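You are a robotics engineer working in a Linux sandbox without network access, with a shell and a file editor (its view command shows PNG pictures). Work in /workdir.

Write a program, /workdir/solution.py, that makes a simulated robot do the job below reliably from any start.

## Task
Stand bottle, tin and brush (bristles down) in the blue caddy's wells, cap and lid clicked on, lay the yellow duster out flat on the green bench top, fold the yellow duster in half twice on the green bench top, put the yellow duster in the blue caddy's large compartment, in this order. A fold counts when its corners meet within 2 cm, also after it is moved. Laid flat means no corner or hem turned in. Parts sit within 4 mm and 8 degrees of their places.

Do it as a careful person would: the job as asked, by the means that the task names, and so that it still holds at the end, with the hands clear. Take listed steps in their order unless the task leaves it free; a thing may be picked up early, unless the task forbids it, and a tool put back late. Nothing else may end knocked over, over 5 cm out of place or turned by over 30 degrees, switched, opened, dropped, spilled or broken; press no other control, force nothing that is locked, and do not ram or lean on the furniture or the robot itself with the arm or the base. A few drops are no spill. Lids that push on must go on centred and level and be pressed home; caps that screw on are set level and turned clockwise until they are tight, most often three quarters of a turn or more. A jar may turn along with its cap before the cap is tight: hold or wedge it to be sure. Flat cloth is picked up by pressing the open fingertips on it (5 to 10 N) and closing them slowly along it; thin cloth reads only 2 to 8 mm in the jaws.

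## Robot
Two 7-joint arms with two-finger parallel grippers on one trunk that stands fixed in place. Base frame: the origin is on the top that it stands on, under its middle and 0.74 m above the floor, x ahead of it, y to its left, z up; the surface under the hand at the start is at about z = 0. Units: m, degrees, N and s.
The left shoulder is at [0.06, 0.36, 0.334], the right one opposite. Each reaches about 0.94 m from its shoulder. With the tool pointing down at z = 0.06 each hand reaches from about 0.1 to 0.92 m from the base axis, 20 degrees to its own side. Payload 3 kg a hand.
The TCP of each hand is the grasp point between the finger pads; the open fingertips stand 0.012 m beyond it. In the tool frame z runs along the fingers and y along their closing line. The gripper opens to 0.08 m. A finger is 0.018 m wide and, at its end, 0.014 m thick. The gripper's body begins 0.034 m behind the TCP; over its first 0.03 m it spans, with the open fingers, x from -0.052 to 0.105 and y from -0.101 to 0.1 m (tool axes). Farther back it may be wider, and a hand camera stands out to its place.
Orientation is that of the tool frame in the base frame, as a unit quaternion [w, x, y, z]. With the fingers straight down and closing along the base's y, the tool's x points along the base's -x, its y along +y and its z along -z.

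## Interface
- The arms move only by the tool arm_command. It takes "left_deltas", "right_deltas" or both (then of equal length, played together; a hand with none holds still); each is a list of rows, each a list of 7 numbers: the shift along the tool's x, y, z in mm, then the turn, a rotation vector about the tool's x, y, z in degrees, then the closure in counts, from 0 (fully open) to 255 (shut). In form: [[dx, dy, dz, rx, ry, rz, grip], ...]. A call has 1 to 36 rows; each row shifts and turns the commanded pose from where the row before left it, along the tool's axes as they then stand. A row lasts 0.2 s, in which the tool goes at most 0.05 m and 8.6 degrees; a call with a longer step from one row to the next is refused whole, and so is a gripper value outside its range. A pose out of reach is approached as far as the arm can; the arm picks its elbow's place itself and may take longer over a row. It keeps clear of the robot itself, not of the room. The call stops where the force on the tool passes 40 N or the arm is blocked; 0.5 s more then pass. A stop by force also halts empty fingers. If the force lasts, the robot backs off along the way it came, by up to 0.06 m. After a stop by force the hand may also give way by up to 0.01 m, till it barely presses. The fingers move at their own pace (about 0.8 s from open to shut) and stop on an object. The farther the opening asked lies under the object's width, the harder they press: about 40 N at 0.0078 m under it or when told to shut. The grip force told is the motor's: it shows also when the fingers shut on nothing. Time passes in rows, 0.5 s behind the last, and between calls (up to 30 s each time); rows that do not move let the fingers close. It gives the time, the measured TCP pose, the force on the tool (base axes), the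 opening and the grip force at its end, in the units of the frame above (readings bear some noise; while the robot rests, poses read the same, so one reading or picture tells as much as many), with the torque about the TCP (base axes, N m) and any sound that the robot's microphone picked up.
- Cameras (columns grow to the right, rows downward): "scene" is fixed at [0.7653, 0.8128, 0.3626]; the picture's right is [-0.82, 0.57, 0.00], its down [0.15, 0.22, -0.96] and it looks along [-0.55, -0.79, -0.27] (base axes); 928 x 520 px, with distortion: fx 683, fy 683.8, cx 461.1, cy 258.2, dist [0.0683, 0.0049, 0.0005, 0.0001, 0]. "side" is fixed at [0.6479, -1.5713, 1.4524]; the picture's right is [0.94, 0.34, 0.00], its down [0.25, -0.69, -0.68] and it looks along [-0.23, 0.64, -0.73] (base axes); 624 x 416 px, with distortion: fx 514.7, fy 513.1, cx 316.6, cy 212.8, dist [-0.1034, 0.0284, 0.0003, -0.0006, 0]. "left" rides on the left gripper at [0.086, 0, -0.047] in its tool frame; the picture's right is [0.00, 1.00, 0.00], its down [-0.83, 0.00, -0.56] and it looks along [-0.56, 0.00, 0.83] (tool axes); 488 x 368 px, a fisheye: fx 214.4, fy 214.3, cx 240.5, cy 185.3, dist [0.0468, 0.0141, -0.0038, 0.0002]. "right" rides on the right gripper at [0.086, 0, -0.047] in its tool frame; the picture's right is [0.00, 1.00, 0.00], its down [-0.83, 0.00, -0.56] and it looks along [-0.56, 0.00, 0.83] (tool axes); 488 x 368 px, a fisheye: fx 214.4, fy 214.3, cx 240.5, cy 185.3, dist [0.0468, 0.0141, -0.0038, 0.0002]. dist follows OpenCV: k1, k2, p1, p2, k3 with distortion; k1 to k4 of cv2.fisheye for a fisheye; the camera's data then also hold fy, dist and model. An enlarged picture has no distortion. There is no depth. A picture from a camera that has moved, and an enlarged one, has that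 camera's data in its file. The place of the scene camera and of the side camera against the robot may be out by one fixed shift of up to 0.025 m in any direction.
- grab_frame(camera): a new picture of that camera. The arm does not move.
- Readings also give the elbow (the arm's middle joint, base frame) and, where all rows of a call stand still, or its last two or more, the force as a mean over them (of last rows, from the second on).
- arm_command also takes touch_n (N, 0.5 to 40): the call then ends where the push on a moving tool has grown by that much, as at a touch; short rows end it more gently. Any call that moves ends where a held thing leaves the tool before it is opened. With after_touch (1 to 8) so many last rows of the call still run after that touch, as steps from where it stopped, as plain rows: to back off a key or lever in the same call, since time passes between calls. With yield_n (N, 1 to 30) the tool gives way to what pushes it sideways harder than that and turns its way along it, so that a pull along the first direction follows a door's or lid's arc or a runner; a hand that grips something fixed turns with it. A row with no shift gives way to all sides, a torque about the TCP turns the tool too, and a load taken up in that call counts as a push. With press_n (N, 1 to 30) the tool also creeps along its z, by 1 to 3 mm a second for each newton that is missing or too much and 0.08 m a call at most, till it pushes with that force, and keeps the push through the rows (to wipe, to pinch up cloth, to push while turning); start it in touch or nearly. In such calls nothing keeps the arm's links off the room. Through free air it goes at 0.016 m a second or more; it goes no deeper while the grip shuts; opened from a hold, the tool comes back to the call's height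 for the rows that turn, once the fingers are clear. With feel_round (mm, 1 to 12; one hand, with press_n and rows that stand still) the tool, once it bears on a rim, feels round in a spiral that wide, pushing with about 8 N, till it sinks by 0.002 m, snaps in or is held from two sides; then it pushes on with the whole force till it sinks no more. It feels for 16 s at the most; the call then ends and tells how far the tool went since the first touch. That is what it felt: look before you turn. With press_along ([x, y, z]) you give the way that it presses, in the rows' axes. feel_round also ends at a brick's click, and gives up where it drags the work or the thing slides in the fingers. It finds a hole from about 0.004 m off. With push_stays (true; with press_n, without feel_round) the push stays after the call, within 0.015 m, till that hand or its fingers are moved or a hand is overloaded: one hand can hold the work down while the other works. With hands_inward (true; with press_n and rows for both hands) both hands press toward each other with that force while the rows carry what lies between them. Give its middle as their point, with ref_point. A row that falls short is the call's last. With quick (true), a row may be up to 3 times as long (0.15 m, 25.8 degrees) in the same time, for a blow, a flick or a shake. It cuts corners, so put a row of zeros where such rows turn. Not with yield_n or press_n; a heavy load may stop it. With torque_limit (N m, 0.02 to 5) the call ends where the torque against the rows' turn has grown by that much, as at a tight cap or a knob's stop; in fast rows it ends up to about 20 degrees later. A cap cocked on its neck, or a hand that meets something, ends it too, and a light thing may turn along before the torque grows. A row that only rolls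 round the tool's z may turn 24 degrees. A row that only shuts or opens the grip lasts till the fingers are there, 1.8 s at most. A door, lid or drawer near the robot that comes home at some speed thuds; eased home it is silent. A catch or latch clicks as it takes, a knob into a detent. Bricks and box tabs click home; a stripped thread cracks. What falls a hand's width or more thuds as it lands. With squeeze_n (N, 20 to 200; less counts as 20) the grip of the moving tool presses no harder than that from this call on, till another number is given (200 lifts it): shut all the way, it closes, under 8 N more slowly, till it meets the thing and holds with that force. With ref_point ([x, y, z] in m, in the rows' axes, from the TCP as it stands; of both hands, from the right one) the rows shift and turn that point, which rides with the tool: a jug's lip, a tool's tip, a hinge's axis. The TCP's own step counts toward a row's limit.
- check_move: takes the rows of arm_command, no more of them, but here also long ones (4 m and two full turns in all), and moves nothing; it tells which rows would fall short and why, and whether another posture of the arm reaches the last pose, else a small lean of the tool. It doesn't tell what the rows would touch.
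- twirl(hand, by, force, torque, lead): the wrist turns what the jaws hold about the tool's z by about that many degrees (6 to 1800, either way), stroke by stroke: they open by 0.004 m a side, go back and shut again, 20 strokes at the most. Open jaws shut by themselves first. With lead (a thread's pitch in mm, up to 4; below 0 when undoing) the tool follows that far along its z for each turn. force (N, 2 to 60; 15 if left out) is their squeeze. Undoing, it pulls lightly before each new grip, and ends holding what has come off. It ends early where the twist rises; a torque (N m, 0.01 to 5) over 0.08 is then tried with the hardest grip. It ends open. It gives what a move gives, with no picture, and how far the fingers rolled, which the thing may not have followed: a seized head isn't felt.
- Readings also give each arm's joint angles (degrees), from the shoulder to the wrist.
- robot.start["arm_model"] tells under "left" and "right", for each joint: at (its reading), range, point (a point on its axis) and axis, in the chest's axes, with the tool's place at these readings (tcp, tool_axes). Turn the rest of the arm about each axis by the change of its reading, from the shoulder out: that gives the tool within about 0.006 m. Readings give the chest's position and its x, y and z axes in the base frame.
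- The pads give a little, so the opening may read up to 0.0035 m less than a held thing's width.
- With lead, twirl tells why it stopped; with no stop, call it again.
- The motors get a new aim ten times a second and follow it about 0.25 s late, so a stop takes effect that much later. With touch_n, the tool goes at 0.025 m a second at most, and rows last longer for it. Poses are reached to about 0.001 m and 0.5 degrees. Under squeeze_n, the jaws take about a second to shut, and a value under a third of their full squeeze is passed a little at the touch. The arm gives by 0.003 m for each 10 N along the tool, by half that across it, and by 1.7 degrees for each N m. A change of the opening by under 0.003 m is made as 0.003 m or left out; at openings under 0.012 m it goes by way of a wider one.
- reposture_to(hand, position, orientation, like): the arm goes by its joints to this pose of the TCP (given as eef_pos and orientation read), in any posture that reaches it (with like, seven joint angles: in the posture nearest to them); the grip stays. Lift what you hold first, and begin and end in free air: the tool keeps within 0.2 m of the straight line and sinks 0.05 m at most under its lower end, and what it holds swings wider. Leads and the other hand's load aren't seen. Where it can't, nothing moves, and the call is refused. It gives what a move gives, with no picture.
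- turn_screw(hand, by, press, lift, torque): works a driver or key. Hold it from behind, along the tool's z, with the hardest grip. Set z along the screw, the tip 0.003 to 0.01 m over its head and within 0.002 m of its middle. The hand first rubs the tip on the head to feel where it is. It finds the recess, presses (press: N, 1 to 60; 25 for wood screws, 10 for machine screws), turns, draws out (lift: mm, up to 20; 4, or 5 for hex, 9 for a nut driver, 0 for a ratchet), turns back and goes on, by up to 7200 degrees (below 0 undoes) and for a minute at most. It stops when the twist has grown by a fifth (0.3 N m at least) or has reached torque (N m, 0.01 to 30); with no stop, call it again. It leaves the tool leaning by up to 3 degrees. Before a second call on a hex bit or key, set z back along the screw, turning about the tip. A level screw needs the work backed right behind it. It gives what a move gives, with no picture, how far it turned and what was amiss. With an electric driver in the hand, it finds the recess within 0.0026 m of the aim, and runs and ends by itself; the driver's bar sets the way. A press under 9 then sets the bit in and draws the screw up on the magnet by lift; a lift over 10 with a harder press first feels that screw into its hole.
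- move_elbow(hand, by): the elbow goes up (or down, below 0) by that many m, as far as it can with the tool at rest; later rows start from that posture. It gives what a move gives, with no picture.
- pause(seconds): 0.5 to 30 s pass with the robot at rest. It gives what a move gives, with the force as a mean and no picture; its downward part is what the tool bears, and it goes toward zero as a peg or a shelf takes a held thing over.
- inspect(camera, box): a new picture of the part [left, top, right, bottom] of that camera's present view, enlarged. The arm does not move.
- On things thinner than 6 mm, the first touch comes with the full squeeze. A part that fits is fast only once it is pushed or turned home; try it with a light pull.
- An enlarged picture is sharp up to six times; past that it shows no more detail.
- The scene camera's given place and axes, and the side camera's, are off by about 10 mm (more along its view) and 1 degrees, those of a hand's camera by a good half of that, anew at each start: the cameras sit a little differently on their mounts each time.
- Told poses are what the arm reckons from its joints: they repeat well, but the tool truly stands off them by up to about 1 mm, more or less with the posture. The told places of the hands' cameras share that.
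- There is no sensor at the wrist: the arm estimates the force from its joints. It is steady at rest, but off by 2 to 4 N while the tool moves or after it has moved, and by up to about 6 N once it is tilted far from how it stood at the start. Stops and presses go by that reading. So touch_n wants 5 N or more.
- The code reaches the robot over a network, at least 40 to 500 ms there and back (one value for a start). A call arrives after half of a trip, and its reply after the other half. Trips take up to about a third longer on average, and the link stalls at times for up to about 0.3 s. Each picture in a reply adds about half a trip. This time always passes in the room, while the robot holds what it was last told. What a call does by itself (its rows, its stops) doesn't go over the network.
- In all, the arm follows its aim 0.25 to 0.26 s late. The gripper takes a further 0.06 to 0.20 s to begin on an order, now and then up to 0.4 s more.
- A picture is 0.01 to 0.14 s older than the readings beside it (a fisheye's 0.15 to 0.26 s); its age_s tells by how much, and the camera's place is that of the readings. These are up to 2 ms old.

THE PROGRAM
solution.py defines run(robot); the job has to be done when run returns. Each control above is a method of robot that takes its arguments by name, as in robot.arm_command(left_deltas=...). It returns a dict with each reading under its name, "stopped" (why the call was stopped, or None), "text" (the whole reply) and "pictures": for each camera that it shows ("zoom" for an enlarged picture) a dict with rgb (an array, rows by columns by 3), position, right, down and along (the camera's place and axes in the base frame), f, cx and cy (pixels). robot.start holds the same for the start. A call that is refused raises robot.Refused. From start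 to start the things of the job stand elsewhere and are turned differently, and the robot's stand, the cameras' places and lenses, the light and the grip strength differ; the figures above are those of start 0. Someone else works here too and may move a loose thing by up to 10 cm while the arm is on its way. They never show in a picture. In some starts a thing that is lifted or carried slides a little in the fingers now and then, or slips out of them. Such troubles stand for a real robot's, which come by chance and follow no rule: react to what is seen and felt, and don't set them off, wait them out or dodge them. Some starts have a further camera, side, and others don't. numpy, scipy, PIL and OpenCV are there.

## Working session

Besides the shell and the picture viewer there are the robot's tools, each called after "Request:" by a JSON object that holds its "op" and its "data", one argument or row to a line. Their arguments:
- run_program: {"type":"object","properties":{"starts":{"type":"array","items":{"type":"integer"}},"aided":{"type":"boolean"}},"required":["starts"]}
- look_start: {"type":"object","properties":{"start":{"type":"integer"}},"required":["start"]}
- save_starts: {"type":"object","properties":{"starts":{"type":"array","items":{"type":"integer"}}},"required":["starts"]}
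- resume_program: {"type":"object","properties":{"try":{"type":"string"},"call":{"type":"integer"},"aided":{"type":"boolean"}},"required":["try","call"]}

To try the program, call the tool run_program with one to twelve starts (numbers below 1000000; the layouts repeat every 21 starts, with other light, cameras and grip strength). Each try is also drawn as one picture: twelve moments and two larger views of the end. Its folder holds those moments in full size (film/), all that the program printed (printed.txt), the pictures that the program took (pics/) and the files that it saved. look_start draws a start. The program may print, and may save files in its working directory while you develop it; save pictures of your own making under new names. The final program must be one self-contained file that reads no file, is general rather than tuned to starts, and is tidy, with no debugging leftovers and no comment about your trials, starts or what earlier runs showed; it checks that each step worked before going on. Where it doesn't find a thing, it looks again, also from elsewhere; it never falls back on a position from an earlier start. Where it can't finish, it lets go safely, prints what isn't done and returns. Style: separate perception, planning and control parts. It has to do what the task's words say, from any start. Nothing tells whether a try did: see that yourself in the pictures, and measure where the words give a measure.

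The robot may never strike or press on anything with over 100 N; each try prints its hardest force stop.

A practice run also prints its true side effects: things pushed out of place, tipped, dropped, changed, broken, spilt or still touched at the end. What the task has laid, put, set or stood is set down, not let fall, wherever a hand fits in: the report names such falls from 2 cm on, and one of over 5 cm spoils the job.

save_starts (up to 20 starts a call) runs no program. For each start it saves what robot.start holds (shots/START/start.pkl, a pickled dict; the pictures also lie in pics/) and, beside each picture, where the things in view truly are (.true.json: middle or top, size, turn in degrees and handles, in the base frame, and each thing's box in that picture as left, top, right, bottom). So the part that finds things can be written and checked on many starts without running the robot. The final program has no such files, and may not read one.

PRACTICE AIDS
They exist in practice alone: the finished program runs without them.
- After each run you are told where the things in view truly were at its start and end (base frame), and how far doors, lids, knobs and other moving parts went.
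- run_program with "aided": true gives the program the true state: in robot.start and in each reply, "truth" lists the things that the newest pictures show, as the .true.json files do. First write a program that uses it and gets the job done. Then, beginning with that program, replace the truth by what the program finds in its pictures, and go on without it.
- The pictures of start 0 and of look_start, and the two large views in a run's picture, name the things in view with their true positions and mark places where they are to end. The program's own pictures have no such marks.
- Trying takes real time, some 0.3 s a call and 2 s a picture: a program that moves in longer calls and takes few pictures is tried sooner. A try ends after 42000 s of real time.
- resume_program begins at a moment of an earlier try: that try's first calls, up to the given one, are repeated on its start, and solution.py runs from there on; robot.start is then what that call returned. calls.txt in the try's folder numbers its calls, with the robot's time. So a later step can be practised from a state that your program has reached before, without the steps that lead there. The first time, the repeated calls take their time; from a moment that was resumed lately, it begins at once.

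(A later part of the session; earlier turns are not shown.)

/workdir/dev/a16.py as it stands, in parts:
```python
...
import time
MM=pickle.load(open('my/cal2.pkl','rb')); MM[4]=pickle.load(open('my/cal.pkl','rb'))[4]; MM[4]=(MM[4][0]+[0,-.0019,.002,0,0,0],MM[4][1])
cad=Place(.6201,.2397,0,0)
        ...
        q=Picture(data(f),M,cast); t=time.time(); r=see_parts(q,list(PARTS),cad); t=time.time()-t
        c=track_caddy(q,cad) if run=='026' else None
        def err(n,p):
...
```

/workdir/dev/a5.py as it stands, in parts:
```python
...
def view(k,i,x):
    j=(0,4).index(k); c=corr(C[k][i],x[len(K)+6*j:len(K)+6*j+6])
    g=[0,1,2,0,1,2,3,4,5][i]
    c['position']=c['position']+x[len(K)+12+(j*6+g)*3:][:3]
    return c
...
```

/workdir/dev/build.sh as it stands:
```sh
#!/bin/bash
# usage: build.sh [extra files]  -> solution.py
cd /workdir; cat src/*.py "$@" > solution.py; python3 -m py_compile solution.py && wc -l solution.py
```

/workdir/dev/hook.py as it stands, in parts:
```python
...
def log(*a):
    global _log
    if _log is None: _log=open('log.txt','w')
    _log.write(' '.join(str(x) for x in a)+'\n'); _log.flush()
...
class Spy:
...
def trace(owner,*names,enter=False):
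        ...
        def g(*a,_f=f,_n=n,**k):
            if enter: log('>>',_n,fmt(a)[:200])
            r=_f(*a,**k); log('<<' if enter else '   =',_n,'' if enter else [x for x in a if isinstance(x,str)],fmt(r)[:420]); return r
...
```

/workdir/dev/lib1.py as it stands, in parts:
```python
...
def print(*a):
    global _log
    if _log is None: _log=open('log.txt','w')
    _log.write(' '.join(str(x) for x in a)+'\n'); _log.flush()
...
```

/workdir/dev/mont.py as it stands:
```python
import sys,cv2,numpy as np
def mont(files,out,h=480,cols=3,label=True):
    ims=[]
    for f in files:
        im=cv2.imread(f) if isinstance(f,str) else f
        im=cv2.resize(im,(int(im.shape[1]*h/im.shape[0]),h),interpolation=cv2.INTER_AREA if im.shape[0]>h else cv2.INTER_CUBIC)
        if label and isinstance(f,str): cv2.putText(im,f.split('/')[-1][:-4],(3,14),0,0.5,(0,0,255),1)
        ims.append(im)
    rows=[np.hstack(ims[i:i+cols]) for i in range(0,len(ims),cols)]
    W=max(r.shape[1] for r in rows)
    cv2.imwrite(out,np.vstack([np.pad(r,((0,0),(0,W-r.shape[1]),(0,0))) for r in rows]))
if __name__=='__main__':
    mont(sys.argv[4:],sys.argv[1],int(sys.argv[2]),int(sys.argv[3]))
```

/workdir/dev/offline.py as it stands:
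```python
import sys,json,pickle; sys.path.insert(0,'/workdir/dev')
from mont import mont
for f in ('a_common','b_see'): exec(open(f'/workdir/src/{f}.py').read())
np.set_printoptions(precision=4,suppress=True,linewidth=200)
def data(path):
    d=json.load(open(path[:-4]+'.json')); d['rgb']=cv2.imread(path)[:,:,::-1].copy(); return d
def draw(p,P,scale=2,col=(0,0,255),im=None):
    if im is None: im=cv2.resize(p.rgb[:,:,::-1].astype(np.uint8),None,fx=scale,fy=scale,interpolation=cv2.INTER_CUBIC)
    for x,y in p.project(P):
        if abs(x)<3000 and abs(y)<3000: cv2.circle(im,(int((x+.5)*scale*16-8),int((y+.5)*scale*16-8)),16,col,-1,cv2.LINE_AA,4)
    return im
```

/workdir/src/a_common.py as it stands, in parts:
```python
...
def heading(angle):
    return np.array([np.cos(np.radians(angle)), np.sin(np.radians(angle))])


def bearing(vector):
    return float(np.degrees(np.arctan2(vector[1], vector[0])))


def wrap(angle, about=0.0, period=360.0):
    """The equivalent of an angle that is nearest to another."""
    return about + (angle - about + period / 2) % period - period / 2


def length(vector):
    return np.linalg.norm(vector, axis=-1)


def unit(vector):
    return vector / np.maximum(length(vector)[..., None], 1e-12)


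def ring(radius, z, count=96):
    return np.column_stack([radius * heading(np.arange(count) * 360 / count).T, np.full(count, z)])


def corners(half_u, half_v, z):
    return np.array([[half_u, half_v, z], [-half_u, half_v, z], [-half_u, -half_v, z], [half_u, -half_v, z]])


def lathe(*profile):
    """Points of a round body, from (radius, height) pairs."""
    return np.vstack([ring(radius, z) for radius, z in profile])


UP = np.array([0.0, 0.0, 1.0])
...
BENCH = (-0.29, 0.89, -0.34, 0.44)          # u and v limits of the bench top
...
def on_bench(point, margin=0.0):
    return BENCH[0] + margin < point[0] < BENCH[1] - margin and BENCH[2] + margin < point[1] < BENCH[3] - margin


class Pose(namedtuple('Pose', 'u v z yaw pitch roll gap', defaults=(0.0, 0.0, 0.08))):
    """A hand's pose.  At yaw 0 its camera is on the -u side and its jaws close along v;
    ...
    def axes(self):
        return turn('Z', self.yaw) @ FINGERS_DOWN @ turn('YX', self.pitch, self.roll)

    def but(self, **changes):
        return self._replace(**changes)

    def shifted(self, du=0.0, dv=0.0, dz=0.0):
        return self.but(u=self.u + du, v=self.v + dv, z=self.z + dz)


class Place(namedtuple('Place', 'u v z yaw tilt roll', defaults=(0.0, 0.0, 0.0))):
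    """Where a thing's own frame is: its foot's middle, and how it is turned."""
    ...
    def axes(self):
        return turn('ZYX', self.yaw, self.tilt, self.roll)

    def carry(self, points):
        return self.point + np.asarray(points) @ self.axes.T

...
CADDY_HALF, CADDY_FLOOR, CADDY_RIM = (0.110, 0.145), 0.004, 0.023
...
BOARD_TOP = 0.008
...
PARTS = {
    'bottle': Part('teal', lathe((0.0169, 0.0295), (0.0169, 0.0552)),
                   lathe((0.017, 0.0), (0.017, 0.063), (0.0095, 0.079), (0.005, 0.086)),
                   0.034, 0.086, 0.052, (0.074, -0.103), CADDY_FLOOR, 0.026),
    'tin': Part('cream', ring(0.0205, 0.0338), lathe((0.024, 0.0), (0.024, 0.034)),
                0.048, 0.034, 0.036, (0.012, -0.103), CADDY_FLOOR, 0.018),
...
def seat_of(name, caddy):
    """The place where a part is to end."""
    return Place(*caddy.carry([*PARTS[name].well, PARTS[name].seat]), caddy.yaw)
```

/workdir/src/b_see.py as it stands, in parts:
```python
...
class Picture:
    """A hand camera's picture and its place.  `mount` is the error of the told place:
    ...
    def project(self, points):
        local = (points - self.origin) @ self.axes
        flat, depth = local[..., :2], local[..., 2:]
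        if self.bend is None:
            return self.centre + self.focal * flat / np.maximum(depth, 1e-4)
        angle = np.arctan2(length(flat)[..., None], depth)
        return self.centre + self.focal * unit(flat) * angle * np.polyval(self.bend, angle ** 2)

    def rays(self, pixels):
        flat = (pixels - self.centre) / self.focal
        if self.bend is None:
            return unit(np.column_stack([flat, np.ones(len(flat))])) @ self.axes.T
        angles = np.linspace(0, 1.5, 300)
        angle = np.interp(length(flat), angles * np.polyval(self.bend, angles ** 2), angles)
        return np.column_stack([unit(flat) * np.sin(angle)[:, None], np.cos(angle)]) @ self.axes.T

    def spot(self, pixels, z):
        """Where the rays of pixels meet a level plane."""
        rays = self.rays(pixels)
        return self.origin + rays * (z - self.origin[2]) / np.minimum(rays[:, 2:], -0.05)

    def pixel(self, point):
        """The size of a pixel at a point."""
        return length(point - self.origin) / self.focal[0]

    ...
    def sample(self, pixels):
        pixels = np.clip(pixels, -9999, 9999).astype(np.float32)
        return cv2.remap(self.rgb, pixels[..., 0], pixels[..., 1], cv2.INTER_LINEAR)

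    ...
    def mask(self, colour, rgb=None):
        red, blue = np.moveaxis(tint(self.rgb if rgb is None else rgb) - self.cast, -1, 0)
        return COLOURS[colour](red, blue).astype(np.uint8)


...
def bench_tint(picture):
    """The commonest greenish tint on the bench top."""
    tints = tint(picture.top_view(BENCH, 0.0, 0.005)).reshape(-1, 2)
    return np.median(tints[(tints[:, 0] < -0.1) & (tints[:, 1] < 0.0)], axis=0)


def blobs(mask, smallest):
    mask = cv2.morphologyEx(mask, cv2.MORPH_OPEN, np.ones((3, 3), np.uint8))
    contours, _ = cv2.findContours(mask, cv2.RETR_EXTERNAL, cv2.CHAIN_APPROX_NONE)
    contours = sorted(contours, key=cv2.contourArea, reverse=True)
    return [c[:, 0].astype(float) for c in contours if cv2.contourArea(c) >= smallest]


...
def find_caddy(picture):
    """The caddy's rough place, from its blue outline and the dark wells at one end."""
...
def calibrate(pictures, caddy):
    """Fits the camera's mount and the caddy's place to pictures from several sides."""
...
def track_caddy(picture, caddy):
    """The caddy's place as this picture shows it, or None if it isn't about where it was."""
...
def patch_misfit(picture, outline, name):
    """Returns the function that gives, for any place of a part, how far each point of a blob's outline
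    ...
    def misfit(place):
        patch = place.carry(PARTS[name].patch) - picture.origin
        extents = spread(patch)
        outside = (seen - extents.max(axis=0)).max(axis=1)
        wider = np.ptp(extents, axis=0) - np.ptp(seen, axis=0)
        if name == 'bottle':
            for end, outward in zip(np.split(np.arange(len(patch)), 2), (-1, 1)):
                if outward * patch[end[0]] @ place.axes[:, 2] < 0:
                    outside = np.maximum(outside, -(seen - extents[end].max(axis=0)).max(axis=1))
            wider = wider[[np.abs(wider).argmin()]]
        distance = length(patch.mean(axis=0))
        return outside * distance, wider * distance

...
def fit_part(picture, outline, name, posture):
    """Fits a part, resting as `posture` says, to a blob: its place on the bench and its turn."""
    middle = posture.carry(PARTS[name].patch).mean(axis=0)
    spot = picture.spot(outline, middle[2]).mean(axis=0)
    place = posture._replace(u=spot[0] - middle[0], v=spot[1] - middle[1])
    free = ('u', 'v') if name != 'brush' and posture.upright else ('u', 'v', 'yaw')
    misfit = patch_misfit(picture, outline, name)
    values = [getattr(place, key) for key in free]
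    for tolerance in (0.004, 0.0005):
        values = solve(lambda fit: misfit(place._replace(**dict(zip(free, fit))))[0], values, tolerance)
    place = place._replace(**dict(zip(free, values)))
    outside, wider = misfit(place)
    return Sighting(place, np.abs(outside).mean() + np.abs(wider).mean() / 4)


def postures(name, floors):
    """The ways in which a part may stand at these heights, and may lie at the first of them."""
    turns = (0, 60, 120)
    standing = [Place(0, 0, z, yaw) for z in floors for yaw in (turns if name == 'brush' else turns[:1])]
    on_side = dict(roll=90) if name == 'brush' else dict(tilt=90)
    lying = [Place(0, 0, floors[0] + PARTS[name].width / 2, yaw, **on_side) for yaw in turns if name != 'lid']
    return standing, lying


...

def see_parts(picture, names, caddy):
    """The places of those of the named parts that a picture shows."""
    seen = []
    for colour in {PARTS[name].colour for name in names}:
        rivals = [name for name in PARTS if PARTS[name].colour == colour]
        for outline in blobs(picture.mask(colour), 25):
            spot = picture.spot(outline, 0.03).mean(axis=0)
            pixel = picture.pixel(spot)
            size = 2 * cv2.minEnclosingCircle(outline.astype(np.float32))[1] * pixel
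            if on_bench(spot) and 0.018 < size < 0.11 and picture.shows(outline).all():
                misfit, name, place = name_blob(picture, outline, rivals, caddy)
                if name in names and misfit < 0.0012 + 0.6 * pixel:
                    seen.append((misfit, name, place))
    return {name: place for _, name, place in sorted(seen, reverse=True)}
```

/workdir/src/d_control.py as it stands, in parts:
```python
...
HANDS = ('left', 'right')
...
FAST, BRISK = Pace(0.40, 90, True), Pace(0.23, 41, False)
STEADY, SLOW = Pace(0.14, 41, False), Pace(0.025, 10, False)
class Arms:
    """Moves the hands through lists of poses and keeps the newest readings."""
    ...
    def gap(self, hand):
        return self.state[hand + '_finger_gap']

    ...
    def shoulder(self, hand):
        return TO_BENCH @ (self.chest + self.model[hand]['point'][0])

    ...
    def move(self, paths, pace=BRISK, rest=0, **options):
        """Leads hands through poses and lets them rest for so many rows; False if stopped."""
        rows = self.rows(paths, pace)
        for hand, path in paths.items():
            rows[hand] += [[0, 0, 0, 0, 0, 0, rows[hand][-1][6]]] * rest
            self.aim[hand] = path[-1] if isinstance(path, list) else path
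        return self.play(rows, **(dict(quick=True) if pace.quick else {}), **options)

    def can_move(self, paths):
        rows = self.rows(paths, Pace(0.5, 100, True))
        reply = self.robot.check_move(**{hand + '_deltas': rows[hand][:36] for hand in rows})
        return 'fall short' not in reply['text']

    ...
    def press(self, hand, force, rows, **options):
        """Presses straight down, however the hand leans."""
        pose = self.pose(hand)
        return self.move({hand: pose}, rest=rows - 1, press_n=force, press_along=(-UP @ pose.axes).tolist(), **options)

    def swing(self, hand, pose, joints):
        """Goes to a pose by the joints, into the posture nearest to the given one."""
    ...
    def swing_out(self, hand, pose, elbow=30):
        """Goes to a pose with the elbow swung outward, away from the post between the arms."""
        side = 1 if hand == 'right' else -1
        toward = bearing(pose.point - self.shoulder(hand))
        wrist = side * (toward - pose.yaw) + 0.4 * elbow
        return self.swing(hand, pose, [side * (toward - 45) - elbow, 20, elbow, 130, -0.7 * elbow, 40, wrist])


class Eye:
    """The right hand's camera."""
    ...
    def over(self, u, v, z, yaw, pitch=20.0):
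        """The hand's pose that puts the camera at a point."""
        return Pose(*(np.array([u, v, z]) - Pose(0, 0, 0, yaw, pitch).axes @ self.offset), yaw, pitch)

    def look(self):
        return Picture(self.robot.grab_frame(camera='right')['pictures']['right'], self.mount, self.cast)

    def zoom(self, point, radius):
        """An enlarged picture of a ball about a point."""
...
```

```bash
cd /workdir; python3 - <<'EOF'
s=open('src/b_see.py').read()
s=s.replace("place = posture._replace(u=spot[0] - middle[0], v=spot[1] - middle[1])","place = posture._replace(u=posture.u + spot[0] - middle[0], v=posture.v + spot[1] - middle[1])")
a=s.index('def postures'); b=s.index('def see_parts')
s=s[:a]+'''def floor_under(picture, name, place, caddy):
    """The height of what a part rests on: the caddy's floor, the bare bench, or else the board."""
    if in_caddy(place.point, caddy):
        return CADDY_FLOOR
    hull = place.carry(PARTS[name].hull)
    foot = hull[hull[:, 2] < hull[:, 2].min() + 0.012]
    around = (foot + 0.006 * unit((foot - foot.mean(axis=0)) * [1, 1, 0])) * [1, 1, 0]
    outline = cv2.convexHull(picture.project(hull).astype(np.float32))
    pixels = [pixel for pixel in picture.project(around) if cv2.pointPolygonTest(outline, tuple(pixel), False) < 0]
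    green = picture.mask('green', picture.sample(np.array([pixels]))).mean() if pixels else 1.0
    return 0.0 if green > 0.4 or in_caddy(place.point, caddy, 0.1) else BOARD_TOP


def explain_blob(picture, outline, name, caddy):
    """The likeliest way for a part to show as this blob: standing, in or on its well, or lying."""
    part, turns = PARTS[name], (0, 60, 120)

    def rest(posture):
        place = fit_part(picture, outline, name, posture).place
        floor = floor_under(picture, name, place, caddy)
        return fit_part(picture, outline, name, place._replace(z=posture.z + floor))

    fits = [rest(Place(0, 0, 0, yaw)) for yaw in (turns if name == 'brush' else turns[:1])]
    if length(fits[0].place.point - seat_of(name, caddy).point) < 0.15:
        fits += [fit_part(picture, outline, name, Place(0, 0, z, caddy.yaw)) for z in (part.seat, part.mouth)]
    best = min(fits, key=lambda fit: fit.misfit)
    if name != 'lid' and best.misfit > 0.0003 + 0.5 * picture.pixel(best.place.point):
        on_side = dict(roll=90) if name == 'brush' else dict(tilt=90)
        lying = min((rest(Place(0, 0, part.width / 2, yaw, **on_side)) for yaw in turns), key=lambda fit: fit.misfit)
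        return lying if 1.5 * lying.misfit < best.misfit else best
    return best


'''+s[b:]
a=s.index("                misfit, name, place = name_blob")
s=s[:a]+'''                fits = {name: explain_blob(picture, outline, name, caddy) for name in rivals}
                name = min(fits, key=lambda name: fits[name].misfit)
                if name in names and fits[name].misfit < 0.0012 + 0.6 * pixel:
                    seen.append((fits[name].misfit, name, fits[name].place))
    return {name: place for _, name, place in sorted(seen, reverse=True)}


'''
open('src/b_see.py','w').write(s)
s=open('src/a_common.py').read()
s+='''def in_caddy(point, caddy, margin=0.0):
    return (np.abs((point - caddy.point) @ caddy.axes)[:2] < np.add(CADDY_HALF, margin)).all()


'''
open('src/a_common.py','w').write(s)
EOF
sed -i "s/c=track_caddy(q,cad) if run=='026' else None/c=None/" dev/a16.py; python3 dev/a16.py 2>&1
```

```text
026 0 004_r brush(3.4 -1.9 z8) lid(-1.0 0.1 z8) cap(-1.3 -0.7 z8) bottle-LY(-72.1 -4.8 z25) | 013_r cap(-5.3 0.4 z8) bottle(5.2 -1.2 z8) | 019_z bottle-LY(-57.1 -1.8 z25) | 028_z bottle(2.1 1.2 z26) | 033_z bottle(1.6 1.1 z4) | 035_z bottle-LY(-52.2 -1.2 z21) | 039_z cap(0.4 0.6 z8) | 042_z bottle-LY(54.5 -28.8 z25) | 049_z bottle(2.8 0.7 z4) | 056_z bottle(2.6 0.9 z4) | 062_z bottle(1.6 1.2 z4) | 068_z bottle(1.4 0.7 z4) | 071_z bottle-LY(-52.7 2.8 z21) cap(0.8 0.9 z72) | 075_z tin(-1.0 0.2 z8) | 084_z tin(2.3 0.7 z4) | 087_z bottle-LY(-16.1 -2.2 z21) tin(2.7 0.8 z4) | 091_z lid(-0.9 0.4 z8) | 096_z tin(2.4 0.9 z4) | 100_z lid(2.5 0.5 z30) | 103_z bottle-LY(-15.0 -1.4 z21) lid(2.8 1.4 z30)
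026 3 003_r tin(-0.3 -2.3 z8) cap(-1.5 -3.1 z8) brush(1.3 -3.2 z8) lid(-0.9 -1.9 z8) bottle-LY(-72.2 -6.3 z25) | 013_r brush(28.3 -4.3 z8) lid(5.7 1.1 z8) bottle(4.0 0.5 z8) | 019_z bottle-LY(-58.3 -2.2 z25) | 028_z bottle(2.8 0.5 z26) | 033_z bottle(1.9 0.2 z26) | 038_z cap(1.2 -3.2 z8) bottle(0.7 0.8 z4) | 040_z bottle-LY(-55.0 1.6 z21) | 044_z cap(0.1 0.2 z8) | 046_z cap(-0.1 0.2 z8) | 049_z bottle-LY(-56.4 -4.5 z21) | 054_z tin(-6.7 -3.3 z8) bottle-LY(-78.4 35.9 z21) | 072_z bottle(-0.2 -1.5 z4) | 075_z tin(1.5 -3.2 z8) bottle(0.8 -1.7 z4) cap(-0.3 -4.5 z8) | 088_z tin(4.0 0.7 z4) | 091_z bottle-LY(-11.9 -3.6 z21) tin(4.0 0.8 z4) | 095_z lid(0.0 0.2 z8) | 107_z lid(2.9 0.1 z30)
023 4 002_r tin(2.8 -0.5 z8) brush(5.1 -3.0 z8) bottle(4.3 -1.5 z8) cap(0.4 -2.5 z8) | 009_r cap(4.1 0.4 z8) brush(20.9 -3.3 z8) bottle(26.1 1.2 z8) lid(7.9 -0.6 z8) | 013_r lid(3.1 0.1 z8) cap(0.6 -0.5 z8) bottle(8.3 0.7 z8) | 026_r tin(4.5 1.2 z8) brush(8.1 -2.3 z8) lid(2.1 -0.7 z8) cap(1.3 -1.7 z8) | 030_r brush(3.2 -2.4 z8) tin(1.3 0.4 z8) bottle(4.3 0.0 z8) cap(1.2 -1.2 z8) lid(1.9 -1.0 z8) | 031_z brush(1.4 -2.4 z8) tin(1.2 -0.1 z8) cap(0.8 -1.4 z8) lid(1.4 -1.5 z8) bottle(2.7 -0.4 z8) | 033_r brush(0.6 -2.6 z8) tin(1.0 0.5 z8) bottle-LY(-55.5 -5.7 z25) cap(0.3 -0.9 z8) lid(1.4 -0.7 z8) | 034_z bottle-LY(-56.4 -3.4 z25) | 037_r brush(0.7 -3.3 z8) tin(1.2 -0.0 z8) bottle(2.3 -0.4 z8) lid(1.5 -1.4 z8) cap(0.7 -0.9 z8) | 038_z cap(0.4 -1.3 z8) | 040_r brush(0.5 -2.8 z8) bottle(2.8 -0.2 z8) tin(1.6 0.2 z8) cap(0.7 -1.2 z8) lid(1.6 -0.8 z8) | 041_z tin(0.7 -0.7 z8) | 043_r brush(0.6 -2.9 z8) tin(1.5 0.0 z8) bottle(2.6 -0.5 z8) cap(0.8 -1.2 z8) lid(1.5 -1.4 z8) | 044_z lid(1.2 -1.8 z8) | 046_r brush(1.1 -2.7 z8) bottle(2.7 -0.4 z8) tin(1.3 0.2 z8) cap(1.0 -1.2 z8) lid(1.5 -1.2 z8) | 047_z brush(0.1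 -1.8 z8)
```

```bash
cd /workdir; cat > dev/a17.py <<'EOF'
from a9 import *
MM=pickle.load(open('my/cal2.pkl','rb')); M,cast=MM[0]
q=Picture(data('runs/026_start0/pics/019_zoom.png'),M,cast); o=blobs(q.mask('teal'),100)[0]
m=patch_misfit(q,o,'bottle'); a,b=m(Place(-.0841,.1421,.008)); print(np.round(a*1000,1),b)
for z in (0,.008): print(fit_part(q,o,'bottle',Place(0,0,z)))
s=fit_part(q,o,'bottle',Place(0,0,.025,0,90)); print(s); print(np.round(m(s.place)[0]*1000,1))
s=fit_part(q,o,'bottle',Place(0,0,0)); print(floor_under(q,'bottle',s.place,Place(.62,.24,0,0)))
EOF
python3 dev/a17.py
```

```text
[ 0.1 -0.   0.3  0.1  0.3  0.2  0.2 -0.1 -0.3 -0.4 -0.4 -0.4 -0.4 -0.4 -0.4 -1.1 -0.9 -0.9 -0.7 -0.7 -0.6 -0.4 -0.4 -0.2 -0.2 -0.3 -0.3 -0.2 -0.2  0.1 -0.1 -0.1 -0.  -0.  -0.3 -0.5 -0.3 -0.5 -0.5
 -0.5 -0.5 -0.5 -0.2 -0.3 -0.2 -0.1 -0.2 -0.  -0.1 -0.  -0.  -0.1  0. ] [0.0027]
Sighting(place=Place(u=np.float64(-0.08370323097346448), v=np.float64(0.14138027572817788), z=0, yaw=0.0, tilt=0.0, roll=0.0), misfit=np.float64(0.003218150068637288))
Sighting(place=Place(u=np.float64(-0.06866346429009515), v=np.float64(0.1406632249499236), z=0.008, yaw=0.0, tilt=0.0, roll=0.0), misfit=np.float64(0.005300884685794109))
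Sighting(place=Place(u=np.float64(-0.14145492138099394), v=np.float64(0.14486436086416735), z=0.025, yaw=np.float64(-1.8809149134475516), tilt=90, roll=0.0), misfit=np.float64(0.001326324085561688))
[ 0.4  0.2  0.4  0.1  0.2  0.1  0.2  0.4  0.2  0.3  0.9  1.5  2.2  3.   3.7  3.4  0.9 -1.6 -3.  -1.4 -0.2  0.5  1.1  1.1  1.   0.7 -0.  -1.2 -2.6 -4.6 -3.1 -0.8  1.4  3.1  3.7  3.3  3.3  2.6  2.2
  1.9  1.5  1.2  0.8  0.3  0.8  0.8  0.8  0.4  0.3  0.1  0.1  0.1  0.2]
0.008
```

```bash
cd /workdir; python3 - <<'EOF'
s=open('src/b_see.py').read()
s=s.replace("            wider = wider[[np.abs(wider).argmin()]]\n","            wider = 0.1 * wider\n")
s=s.replace("""    spot = picture.spot(outline, middle[2]).mean(axis=0)
    place = posture""","""    if name == 'bottle':
        axis = posture.axes[:, 2]
        middle -= 0.012 * unit(np.cross(axis, np.cross(picture.rays(outline).mean(axis=0), axis)))
    spot = picture.spot(outline, middle[2]).mean(axis=0)
    place = posture""")
open('src/b_see.py','w').write(s)
EOF
python3 dev/a16.py 2>&1 | tr '|' '\n' | grep -o "^ *[0-9_a-z ]*\|bottle[^)]*)" | tr '\n' ' '; cat > dev/a17.py <<'EOF'
from a9 import *
MM=pickle.load(open('my/cal2.pkl','rb')); MM[4]=pickle.load(open('my/cal.pkl','rb'))[4]; MM[4]=(MM[4][0]+[0,-.0019,.002,0,0,0],MM[4][1])
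for f,k in (('025_start4/pics/028_zoom',4),('025_start0/pics/074_zoom',0),('025_start0/pics/050_zoom',0),('025_start0/pics/065_zoom',0)):
    q=Picture(data(f'runs/{f}.png'),*MM[k]); print({n:np.round(p,4) for n,p in see_parts(q,list(PARTS),Place(.62,.24,0,0)).items()})
EOF
python3 dev/a17.py
```

```text
026 0 004_r 0 bottle(1.6 -1.3 z8)  013_r bottle  019_z bottle  028_z bottle  033_z bottle  035_z bottle  039_z cap  042_z bottle  045_z bottle  049_z bottle  056_z bottle  062_z bottle  068_z bottle  071_z cap bottle(1.8 1.2 z4)  075_z tin  084_z tin  087_z bottle  091_z lid  096_z tin  100_z lid  103_z bottle 026 3 003_r tin bottle-LY(50.4 -22.3 z25)  013_r brush bottle-LY(60.6 -4.6 z25)  019_z bottle  028_z bottle  033_z bottle  038_z bottle  040_z bottle  044_z cap  046_z cap  049_z bottle  054_z tin  066_z bottle  072_z bottle  075_z tin bottle(0.8 -1.7 z4)  088_z bottle  091_z tin  095_z lid  107_z lid 023 4 002_r tin bottle(4.1 -1.6 z8)  009_r brush bottle-LY(109.5 -23.3 z17)  013_r lid bottle-LY(77.2 -35.3 z17)  026_r tin  030_r brush bottle(3.9 -0.2 z8)  031_z brush bottle(2.7 -0.4 z8)  033_r brush bottle(1.9 -0.5 z8)  034_z bottle  037_r brush bottle(2.3 -0.4 z8)  038_z cap  040_r brush bottle(2.7 -0.3 z8)  041_z tin  043_r brush bottle(2.7 -0.5 z8)  044_z lid  046_r brush bottle(2.6 -0.5 z8)  047_z brush {'bottle': array([ -0.15  ,   0.2063,   0.025 , -24.2908,  90.    ,   0.    ]), 'tin': array([-0.0714,  0.2276,  0.008 ,  0.    ,  0.    ,  0.    ])}
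{'cap': array([ 0.0359,  0.1008,  0.013 , 23.1043, 90.    ,  0.    ])}
{'brush': array([-0.0451,  0.3733,  0.008 , -1.1972,  0.    ,  0.    ])}
{'brush': array([0.5583, 0.1366, 0.004 , 0.4967, 0.    , 0.    ])}
```

```bash
cd /workdir; python3 - <<'EOF'
s=open('src/b_see.py').read()
s=s.replace("            wider = 0.1 * wider\n","            wider = wider - np.clip(wider, 0, 0.005)\n")
s=s.replace("if best.misfit > 0.0003 + 0.5","if best.misfit > 0.0003 + 0.5")
s+='''# ---- the duster

def duster_outline(picture, z):
    """The outline of the largest yellow blob on the bench, taken to lie at a height."""
    for outline in blobs(picture.mask('yellow'), 150):
        points = picture.spot(outline, z)
        if on_bench(points.mean(axis=0)):
            return points
    return None


'''
open('src/b_see.py','w').write(s)
EOF
cat > src/c_plan.py <<'EOF'
# ======================================================================================
# Planning
# ======================================================================================

def underside(x, y, z, step=0.006):
    """Points that fill a level rectangle."""
    xs, ys = (np.linspace(*span, int((span[1] - span[0]) / step) + 2) for span in (x, y))
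    return np.array([(a, b, z) for a in xs for b in ys])


HAND_BODY = np.vstack([underside((-0.026, 0.026), (-0.101, 0.101), -0.036),
                       underside((-0.033, 0.033), (-0.101, 0.101), -0.075, 0.02),
                       underside((-0.052, -0.026), (-0.02, 0.02), -0.034),
                       underside((-0.052, -0.05), (-0.02, 0.02), -0.07),
                       underside((0.072, 0.105), (-0.014, 0.014), -0.036),
                       underside((-0.05, 0.05), (-0.05, 0.05), -0.13, 0.025)])
FINGER = np.vstack([underside((-0.009, 0.009), (0.0, 0.014), 0.012), underside((-0.011, 0.011), (0.014, 0.026), -0.02)])


def hand_points(pose):
    finger = FINGER + [0, pose.gap / 2, 0]
    return pose.point + np.vstack([HAND_BODY, finger, finger * [1, -1, 1]]) @ pose.axes.T


class Relief:
    """A height map of the things on the bench, each grown sideways by a margin."""
    CELL = 0.002
    CORNER = np.array([BENCH[0] - 0.2, BENCH[2] - 0.2])

    def __init__(self, solids, margin):
        self.heights = np.zeros((600, 800), np.float32)
        levels = [(z, points[points[:, 2] > z - 0.002]) for points in solids for z in np.unique(points[:, 2].round(3))]
        for z, points in sorted(levels, key=lambda level: level[0]):
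            outline = cv2.convexHull(self.cells(points).astype(np.int32))
            cv2.fillConvexPoly(self.heights, outline, float(z))
            cv2.polylines(self.heights, [outline], True, float(z), int(2 * margin / self.CELL) + 1)

    def cells(self, points):
        return np.clip(np.round((points[:, :2] - self.CORNER) / self.CELL).astype(int), 0, (799, 599))

    def room(self, points):
        """By how much points could sink before one of them meets something."""
        column, row = self.cells(points).T
        return (points[:, 2] - self.heights[row, column]).min()


class Scene:
    """What was last seen on the bench."""

    def __init__(self, shoulders):
        self.shoulder = shoulders['right']
        self.fixtures = [ring(0.065, 0.4) + point * [1, 1, 0] for point in shoulders.values()] + [ring(0.035, 0.3)]
        self.caddy, self.duster, self.parts = None, None, {}

    def relief(self, margin, without=None):
        solids = [place.carry(PARTS[name].hull) for name, place in self.parts.items() if name != without]
        solids += [self.caddy.carry(corners(*CADDY_HALF, CADDY_RIM))]
        solids += [] if self.duster is None else [self.duster]
        return Relief(solids + self.fixtures, margin)

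    def easy_yaw(self, point):
        """The middle of the right hand's range of yaw at a point."""
        return wrap(bearing(point - self.shoulder), 60) + 45


Hold = namedtuple('Hold', 'shift axes')     # a held part's frame in the hand's


def hold_of(pose, place):
    return Hold((place.point - pose.point) @ pose.axes, pose.axes.T @ place.axes)


def held_points(name, hold, pose):
    return pose.point + (hold.shift + PARTS[name].hull @ hold.axes.T) @ pose.axes.T


def grasps(name, scene):
    """Poses that take a standing part without touching its neighbours, the easiest first."""
    part, place = PARTS[name], scene.parts[name]
    relief, easy = scene.relief(0.003, name), scene.easy_yaw(place.point)
    yaws = [easy + turn_by for turn_by in (0, -25, 25, -55, 55, -85, 85, -115, -150)]
    if name == 'brush':
        yaws = sorted((wrap(place.yaw + flip, easy) for flip in (0, 180)), key=lambda yaw: abs(yaw - easy))
    for yaw in yaws:
        for pitch in (-15, -21, 0):
            pose = Pose(place.u, place.v, place.z + part.grip, yaw, pitch, 0, part.width + 0.016)
            if relief.room(hand_points(pose)) > 0.0:
                yield pose


def settings(name, scene, grasp, target):
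    """Poses that stand a part, taken at `grasp`, at a target; those with the least turning first."""
    part, easy = PARTS[name], scene.easy_yaw(target.point)
    if name == 'brush':
        yaws = [wrap(grasp.yaw - scene.parts[name].yaw + target.yaw + flip, easy) for flip in (0, 180)]
    else:
        yaws = [grasp.yaw] + [wrap(target.yaw + yaw, easy) for yaw in range(0, 360, 15)]
    poses = [grasp.but(u=target.u, v=target.v, z=target.z + part.grip, yaw=yaw, gap=part.width + 0.012)
             for yaw in yaws if abs(yaw - easy) < 140]
    relief = scene.relief(0.004, name)
    return sorted(poses, key=lambda pose: abs(pose.yaw - grasp.yaw)
                  - 1e5 * min(0.0, relief.room(hand_points(pose)[:len(HAND_BODY)]) - 0.006))


def carry_routes(name, scene, hold, start, end):
    """Routes that carry a part low over the bench, the lowest first."""
    relief = scene.relief(0.012, name)
    side = np.cross(UP, unit((end.point - start.point) * [1, 1, 0]))
    share = np.linspace(0, 1, int(length(end.point - start.point) / 0.025) + 5)
    routes = []
    for swerve in (0.0, -0.04, 0.04, -0.08, 0.08, -0.13, 0.13, -0.19, 0.19):
        points = start.point + np.outer(share, end.point - start.point) + np.outer(
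            np.interp(share, (0, 0.3, 0.7, 1), (0, swerve, swerve, 0)), side)
        yaws = np.interp(share, (0.2, 0.95), (start.yaw, end.yaw))
        poses = [start.but(u=u, v=v, z=0.0, yaw=yaw, gap=PARTS[name].width) for (u, v, _), yaw in zip(points, yaws)]
        needs = np.array([0.014 - relief.room(np.vstack([hand_points(pose), held_points(name, hold, pose)]))
                          for pose in poses])
        needs[[0, -1]] = np.maximum(needs[[0, -1]], (start.z, end.z))
        heights = (needs - 0.012 * np.maximum(np.abs(np.arange(len(needs))[:, None] - np.arange(len(needs))) - 1, 0))
        heights = heights.max(axis=1)
        if all(on_bench(point, 0.04) for point in points[1:-1]):
            routes.append((heights.mean() + 0.5 * heights.max() + 0.06 * abs(swerve),
                           [pose.but(z=z, gap=0.0) for pose, z in zip(poses, heights)] + [end.but(gap=0.0)]))
    return [route for _, route in sorted(routes, key=lambda route: route[0])]


def free_spots(scene, near, name):
    """Bare spots of the bench with room for the hand all round, the nearest first."""
    relief = scene.relief(0.004, name)
    spots = [np.array([u, v, 0.0]) for u in np.arange(0.1, 0.8, 0.03) for v in np.arange(-0.05, 0.38, 0.03)]
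    free = [spot for spot in spots if length((spot - scene.shoulder)[:2]) > 0.33
            and relief.room(spot + lathe((0.02, 0.001), (0.06, 0.001), (0.09, 0.03), (0.125, 0.03))) > 0]
    return sorted(free, key=lambda spot: length(spot - near))


EOF
cat > src/e_job.py <<'EOF'
# ======================================================================================
# The job
# ======================================================================================

class Stuck(Exception):
    """A step that can't be finished."""


class Station:
    """The robot at its bench: finds things and keeps track of them."""
    PARKED = Pose(-0.125, 0.75, 0.293, 0, 5), (45, -40, -70, 135, -45, 70, -45)
    LOOKOUTS = ((0.40, 0.20, 0.42, 100), (0.12, 0.20, 0.36, 150), (0.62, 0.10, 0.42, 60), (0.50, -0.10, 0.42, 20))

    def __init__(self, robot):
        self.arms = Arms(robot)
        self.eye = Eye(robot, self.arms)
        self.scene = Scene({hand: self.arms.shoulder(hand) for hand in HANDS})

    @property
    def here(self):
        return self.arms.pose('right')

    def go(self, path, pace=BRISK, **options):
        return self.arms.move({'right': path}, pace, **options)

    def rise(self, z=0.16):
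        return self.here.z > z - 0.01 or self.go(self.here.but(z=z), FAST)

    def travel(self, pose):
        """Takes the empty right hand to a pose in free air."""
        self.rise()
        path = [pose.but(z=max(pose.z, 0.16)), pose]
        return self.go(path, FAST, rest=1) or (self.arms.swing_out('right', path[0]) and self.go(pose, rest=1))

    def lookouts(self):
        for lookout in self.LOOKOUTS:
            if self.travel(self.eye.over(*lookout)):
                yield self.eye.look()

    def get_ready(self):
        """Clears the left arm away, finds the caddy and calibrates the hand's camera on it."""
        self.arms.swing('left', *self.PARKED)
        for overview in self.lookouts():
            self.eye.cast = overview.cast = bench_tint(overview)
            caddy = find_caddy(overview)
            if caddy is None:
                continue
            well, pictures = seat_of('tin', caddy).point + 0.016 * UP, [overview]
            for turn_by in (-90, 0, 90):
                self.travel(Pose(well[0], well[1], 0.16, self.scene.easy_yaw(well) + turn_by, -8))
                pictures += [self.eye.look(), self.eye.zoom(well, 0.11)]
            self.eye.mount, self.scene.caddy, misfit = calibrate(pictures, caddy)
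            if misfit < 0.0005:
                self.scene.parts = see_parts(overview, PARTS, self.scene.caddy)
                self.note_heap(overview)
                return
        raise Stuck('the caddy was not found')

    def note_heap(self, picture):
        outline = duster_outline(picture, 0.01)
        if outline is not None:
            middle = outline.mean(axis=0)
            self.scene.duster = np.vstack([outline * [1, 1, 0] + 0.03 * UP,
                                           (middle + 0.7 * (outline - middle)) * [1, 1, 0] + 0.07 * UP])

    def update_caddy(self, picture):
        """Follows the caddy in a picture; False if it is no longer about where it was."""
        caddy = track_caddy(picture, self.scene.caddy)
        if caddy is None:
            rough = find_caddy(picture)
            caddy = rough and track_caddy(picture, rough)
        if caddy is not None:
            for name, place in self.scene.parts.items():
                if in_caddy(place.point, self.scene.caddy):
                    point = caddy.carry((place.point - self.scene.caddy.point) @ self.scene.caddy.axes)
                    self.scene.parts[name] = Place(*point, place.yaw + caddy.yaw - self.scene.caddy.yaw, *place[4:])
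            self.scene.caddy = caddy
        return caddy is not None

    def see(self, name, picture):
        """Notes a part's place from a picture; False if it doesn't show."""
        seen = see_parts(picture, [name], self.scene.caddy)
        self.scene.parts.update(seen)
        return bool(seen)

    def search(self, name):
        """Looks for a part, first from where the hand is and then all over the bench."""
        if self.see(name, self.eye.look()):
            return
        for picture in self.lookouts():
            self.update_caddy(picture)
            if self.see(name, picture):
                return
        raise Stuck(f'the {name} was not found')


class Packer:
    """Stands the parts in the caddy and clicks the cap and the lid on."""

    def __init__(self, station):
        self.station, self.arms, self.eye, self.scene = station, station.arms, station.eye, station.scene
        self.go = station.go

    def pack(self, name):
        for _ in range(6):
            if name not in self.scene.parts:
                self.station.search(name)
            grasp = self.approach(name)
            if grasp and self.pick(name, grasp) and self.seat(name, grasp) and self.is_seated(name):
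                return
        raise Stuck(f'the {name} could not be put in its place')

    def hover(self, name, grasp):
        top = self.scene.parts[name].carry(PARTS[name].hull)[:, 2].max()
        return grasp.but(z=top + 0.045)

    def approach(self, name):
        """Brings the hand over a part and sights it from there.  Returns the grasp, or None."""
        for _ in range(3):
            place = self.scene.parts[name]
            self.stage(place.point)
            self.station.see(name, self.eye.look())
            grasp = next((grasp for grasp in grasps(name, self.scene) if self.arms.can_move(
                {'right': [grasp.but(z=0.15), self.hover(name, grasp), grasp]})), None)
            if grasp is None:
                return None
            hover = self.hover(name, grasp)
            self.go([hover.but(z=hover.z + 0.03), hover], rest=1)
            if not self.station.see(name, self.eye.zoom(grasp.point - 0.01 * UP, 0.07)):
                del self.scene.parts[name]
                self.station.rise()
                return None
            place = self.scene.parts[name]
            if place.upright and length((place.point - grasp.point)[:2]) < 0.02:
                yaw = wrap(place.yaw, grasp.yaw, 180) if name == 'brush' else grasp.yaw
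                return grasp.but(u=place.u, v=place.v, z=place.z + PARTS[name].grip, yaw=yaw)
        return None

    def stage(self, point):
        """Puts the hand short of a point, with the point in its camera's view."""
        yaw = self.scene.easy_yaw(point)
        pose = Pose(*(point[:2] - 0.12 * heading(yaw)), 0.17, yaw, -15)
        if length((pose.point - self.station.here.point)[:2]) > 0.2:
            self.station.rise()
            self.arms.swing_out('right', pose.but(v=max(pose.v, 0.2) if pose.u < 0.15 else pose.v), 35)
        else:
            self.station.rise()

    def holds(self, name):
        return -0.005 < self.arms.gap('right') - PARTS[name].width < 0.003

    def pick(self, name, grasp):
        shut = grasp.but(gap=0.0)
        if (self.go([grasp.but(z=self.station.here.z), grasp], STEADY)
                and self.go([shut, shut.shifted(dz=0.012)], STEADY) and self.holds(name)):
            return True
        return self.let_go(name)

    def let_go(self, name, lost=True):
        """Opens the jaws and lifts the hand clear."""
        here = self.station.here.but(gap=min(0.08, PARTS[name].width + 0.012))
        self.go([here, here.but(z=max(here.z + 0.06, 0.16))], rest=1)
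        if lost:
            self.scene.parts.pop(name, None)
        return False

    def carry(self, name, grasp, target, height):
        """Carries the held part until its foot is at a height over a target.  Returns the pose that sets it there."""
        hold = hold_of(grasp, self.scene.parts[name])
        for setting in settings(name, self.scene, grasp, target)[:4]:
            above = setting.shifted(dz=height - target.z)
            for route in carry_routes(name, self.scene, hold, self.station.here, above)[:3]:
                if self.arms.can_move({'right': route + [setting]}):
                    return setting if self.go(route, STEADY, rest=1) and self.holds(name) else None
        return None

    def seat(self, name, grasp):
        """Carries the held part to its seat, puts it in and lets go."""
        part = PARTS[name]
        setting = self.carry(name, grasp, seat_of(name, self.scene.caddy), part.mouth + 0.022)
        for nudge in (0.0, 0.0025, -0.0025):
            if setting is None or not self.holds(name):
                return self.let_go(name)
            before = seat_of(name, self.scene.caddy)
            self.station.update_caddy(self.eye.look())
            seat = seat_of(name, self.scene.caddy)
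            setting = setting.but(u=seat.u, v=seat.v, yaw=setting.yaw + seat.yaw - before.yaw, gap=0.0)
            aim = setting.shifted(*nudge * heading(setting.yaw))
            self.arms.sounds = ''
            self.go([aim.but(z=self.station.here.z), aim.shifted(dz=part.mouth - part.seat + 0.008)], STEADY)
            self.go(aim.shifted(dz=-0.004), SLOW, touch_n=8)
            if part.host:
                for force in (15, 28):
                    if 'snap' not in self.arms.sounds and self.station.here.z < aim.z + 0.014:
                        self.arms.press('right', force, 5)
            if self.station.here.z < aim.z + 0.009:
                self.scene.parts[name] = seat
                self.let_go(name, lost=False)
                return True
            self.go(aim.shifted(dz=part.mouth - part.seat + 0.022), rest=1)
        return self.put_by(name, grasp)

    def put_by(self, name, grasp):
        """Stands the held part on the bare bench, to be taken afresh."""
        spot = free_spots(self.scene, self.station.here.point, name)[0]
        setting = self.carry(name, grasp, Place(*spot, self.scene.caddy.yaw), 0.012)
        if setting:
            self.go(setting.but(gap=0.0).shifted(dz=-0.004), SLOW, touch_n=6)
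        return self.let_go(name)

    def is_seated(self, name):
        self.station.update_caddy(self.eye.look())
        seat = seat_of(name, self.scene.caddy)
        del self.scene.parts[name]
        if not self.station.see(name, self.eye.zoom(seat.point + 0.03 * UP, 0.07)):
            return False
        return self.scene.parts[name].upright and length(self.scene.parts[name].point - seat.point) < 0.004


EOF
cat > dev/x27.py <<'EOF'
def run(robot):
    r=Spy(robot); G=globals()
    trace(G,'see_parts','track_caddy','calibrate'); trace(Packer,'pack','approach','pick','seat','carry','put_by','is_seated',enter=True)
    try:
        st=Station(r); st.get_ready(); p=Packer(st)
        for n in PARTS:
            try: p.pack(n)
            except Stuck as e: log('STUCK',e); print(e)
    except Exception: log(traceback.format_exc()); print('crash')
EOF
bash dev/build.sh dev/hook.py dev/x27.py; cat > dev/a18.py <<'EOF'
from offline import *
import time
exec(open('/workdir/src/c_plan.py').read())
sc=Scene({'left':np.array([-.212,.297,.33]),'right':np.array([.297,-.212,.33])}); sc.caddy=Place(.62,.24,0,0)
sc.parts=dict(bottle=Place(-.097,.118,.008,0),cap=Place(-.0255,.123,.008,0),tin=Place(-.056,.2,.008,0),lid=Place(-.051,.28,.008,0),brush=Place(-.046,.346,.008,-4))
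q=Picture(data('runs/026_start3/pics/003_right.png'),*pickle.load(open('my/cal2.pkl','rb'))[3]); o=duster_outline(q,.01); m=o.mean(0); print(o.min(0),o.max(0))
sc.duster=np.vstack([o*[1,1,0]+.03*UP,(m+.7*(o-m))*[1,1,0]+.07*UP])
for n in PARTS:
    t=time.time(); gs=list(grasps(n,sc)); g=gs[0]; print(n,[(round(x.yaw),x.pitch) for x in gs][:8]); seat=seat_of(n,sc.caddy); ss=settings(n,sc,g,seat); print('  set',[round(x.yaw) for x in ss[:5]])
    r=carry_routes(n,sc,hold_of(g,sc.parts[n]),g.shifted(dz=.012),ss[0].shifted(dz=PARTS[n].mouth+.022-seat.z))[0]
    print('  ',[(round(p.u,2),round(p.v,2),round(p.z-PARTS[n].grip,3)) for p in np.array(r)[::3].tolist() for p in [Pose(*p)]],round(time.time()-t,2)); sc.parts[n]=seat
print(free_spots(sc,np.array([.62,.14,0]),'tin')[:3])
EOF
python3 dev/a18.py
```

```text
1021 solution.py
[0.1593 0.1503 0.01  ] [0.3457 0.3374 0.01  ]
bottle [(185, -15), (185, 0), (160, -15), (160, -21), (160, 0), (210, -15), (210, -21), (210, 0)]
  set [185, 180, 195, 165, 210]
   [(-0.1, 0.12, 0.198), (-0.03, 0.17, 0.186), (0.04, 0.23, 0.15), (0.1, 0.29, 0.114), (0.17, 0.31, 0.078), (0.24, 0.32, 0.084), (0.31, 0.32, 0.084), (0.37, 0.32, 0.072), (0.44, 0.32, 0.036), (0.51, 0.28, 0.037), (0.58, 0.22, 0.037), (0.65, 0.17, 0.037), (0.69, 0.14, 0.048)] 0.05
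tin [(176, -15), (176, -21), (176, 0), (151, -15), (151, -21), (151, 0), (201, -15), (201, -21)]
  set [45, 15, 0, -15, -45]
   [(-0.06, 0.2, 0.02), (0.01, 0.17, 0.022), (0.07, 0.14, 0.014), (0.14, 0.1, 0.014), (0.2, 0.1, 0.014), (0.27, 0.09, 0.014), (0.34, 0.08, 0.014), (0.4, 0.08, 0.014), (0.47, 0.09, 0.037), (0.54, 0.11, 0.037), (0.61, 0.13, 0.04)] 0.04
brush [(176, -15), (176, -21), (176, 0), (-4, -15), (-4, -21), (-4, 0)]
  set [180, 0]
   [(-0.05, 0.35, 0.034), (0.0, 0.28, 0.034), (0.05, 0.22, 0.022), (0.1, 0.16, 0.014), (0.16, 0.14, 0.022), (0.22, 0.12, 0.022), (0.29, 0.09, 0.022), (0.35, 0.08, 0.014), (0.43, 0.1, 0.025), (0.51, 0.12, 0.037), (0.56, 0.14, 0.042)] 0.04
cap [(154, 0), (234, -15), (234, -21), (234, 0), (264, -15), (264, -21), (264, 0), (64, 0)]
  set [154, 150, 165, 135, 180]
   [(-0.03, 0.12, 0.262), (0.04, 0.18, 0.25), (0.1, 0.24, 0.214), (0.17, 0.3, 0.178), (0.23, 0.32, 0.142), (0.3, 0.32, 0.106), (0.36, 0.32, 0.08), (0.43, 0.32, 0.044), (0.49, 0.31, 0.037), (0.56, 0.25, 0.056), (0.63, 0.19, 0.092), (0.69, 0.14, 0.112)] 0.04
lid [(170, -15), (170, -21), (170, 0), (145, -15), (145, -21), (145, 0), (195, -15), (195, -21)]
  set [45, 0, -45, 30, 15]
   [(-0.05, 0.28, 0.02), (0.01, 0.23, 0.014), (0.06, 0.17, 0.014), (0.12, 0.12, 0.014), (0.19, 0.1, 0.026), (0.25, 0.08, 0.014), (0.32, 0.07, 0.014), (0.39, 0.06, 0.014), (0.46, 0.07, 0.037), (0.53, 0.1, 0.052), (0.61, 0.13, 0.06)] 0.04
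[array([ 0.61, -0.02,  0.  ]), array([ 0.64, -0.02,  0.  ]), array([ 0.58, -0.02,  0.  ])]
```

```bash
cd /workdir; python3 - <<'EOF'
s=open('src/c_plan.py').read()
s=s.replace("""        self.fixtures = [ring(0.065, 0.4) + point * [1, 1, 0] for point in shoulders.values()] + [ring(0.035, 0.3)]
""","""        self.columns = [(point[:2], 0.07) for point in shoulders.values()] + [(np.zeros(2), 0.04)]
""")
s=s.replace("return Relief(solids + self.fixtures, margin)","""return Relief(solids, margin)

    def camera_is_clear(self, pose):
        \"\"\"Whether the hand's camera keeps off the arms' bases and the post between them.\"\"\"
        camera = (pose.point + pose.axes @ (0.09, 0, -0.05))[:2]
        return all(length(camera - middle) > radius + 0.025 for middle, radius in self.columns)""")
s=s.replace("if relief.room(hand_points(pose)) > 0.0:","if relief.room(hand_points(pose)) > 0.0 and scene.camera_is_clear(pose):")
s=s.replace("relief = scene.relief(0.004, name)\n    return sorted(poses","relief = scene.relief(0.006, name)\n    return sorted(poses").replace("[:len(HAND_BODY)]) - 0.006","[:len(HAND_BODY)]) - 0.009")
s=s.replace("if all(on_bench(point, 0.04) for point in points[1:-1]):","if all(on_bench(pose.point, 0.04) and scene.camera_is_clear(pose) for pose in poses[1:-1]):")
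open('src/c_plan.py','w').write(s)
EOF
python3 dev/a18.py | cut -c1-260; bash dev/build.sh dev/hook.py dev/x27.py
```

```text
[0.1593 0.1503 0.01  ] [0.3457 0.3374 0.01  ]
bottle [(185, -15), (185, -21), (185, 0), (160, -15), (160, -21), (160, 0), (210, -15), (210, -21)]
  set [185, 180, 195, 165, 210]
   [(-0.1, 0.12, 0.032), (-0.03, 0.11, 0.044), (0.04, 0.1, 0.032), (0.11, 0.09, 0.014), (0.18, 0.08, 0.014), (0.24, 0.09, 0.014), (0.31, 0.09, 0.014), (0.38, 0.09, 0.014), (0.45, 0.09, 0.025), (0.51, 0.1, 0.037), (0.58, 0.12, 0.037), (0.65, 0.13, 0.037), (0.69
tin [(176, -15), (176, -21), (176, 0), (151, -15), (151, -21), (151, 0), (201, -15), (201, -21)]
  set [45, 0, -45, 30, 15]
   [(-0.06, 0.2, 0.02), (0.01, 0.17, 0.022), (0.07, 0.14, 0.014), (0.14, 0.1, 0.014), (0.2, 0.1, 0.014), (0.27, 0.09, 0.014), (0.34, 0.08, 0.014), (0.4, 0.08, 0.014), (0.47, 0.09, 0.037), (0.54, 0.11, 0.037), (0.61, 0.13, 0.04)] 0.08
brush [(176, -15), (176, -21), (176, 0)]
  set [0, 180]
   [(-0.05, 0.35, 0.034), (0.0, 0.28, 0.034), (0.05, 0.22, 0.022), (0.1, 0.16, 0.022), (0.16, 0.14, 0.022), (0.22, 0.12, 0.014), (0.29, 0.09, 0.014), (0.35, 0.08, 0.014), (0.43, 0.1, 0.025), (0.51, 0.12, 0.037), (0.56, 0.14, 0.042)] 0.06
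cap [(179, -15), (179, -21), (179, 0), (154, -15), (154, -21), (154, 0), (204, -15), (204, -21)]
  set [179, 180, 165, 195, 150]
   [(-0.03, 0.12, 0.02), (0.04, 0.1, 0.014), (0.11, 0.08, 0.014), (0.17, 0.05, 0.014), (0.24, 0.05, 0.014), (0.3, 0.05, 0.014), (0.37, 0.05, 0.014), (0.43, 0.05, 0.014), (0.5, 0.06, 0.037), (0.56, 0.09, 0.057), (0.63, 0.11, 0.092), (0.69, 0.14, 0.112)] 0.08
lid [(170, -15), (170, -21), (170, 0), (145, -15), (145, -21), (145, 0), (195, -15), (195, -21)]
  set [45, -45, 15, 0, -15]
   [(-0.05, 0.28, 0.02), (0.01, 0.23, 0.014), (0.06, 0.17, 0.014), (0.12, 0.12, 0.014), (0.19, 0.1, 0.026), (0.25, 0.08, 0.014), (0.32, 0.07, 0.014), (0.39, 0.06, 0.014), (0.46, 0.07, 0.037), (0.53, 0.1, 0.052), (0.61, 0.13, 0.06)] 0.07
[array([ 0.61, -0.02,  0.  ]), array([ 0.64, -0.02,  0.  ]), array([ 0.58, -0.02,  0.  ])]
1026 solution.py
```

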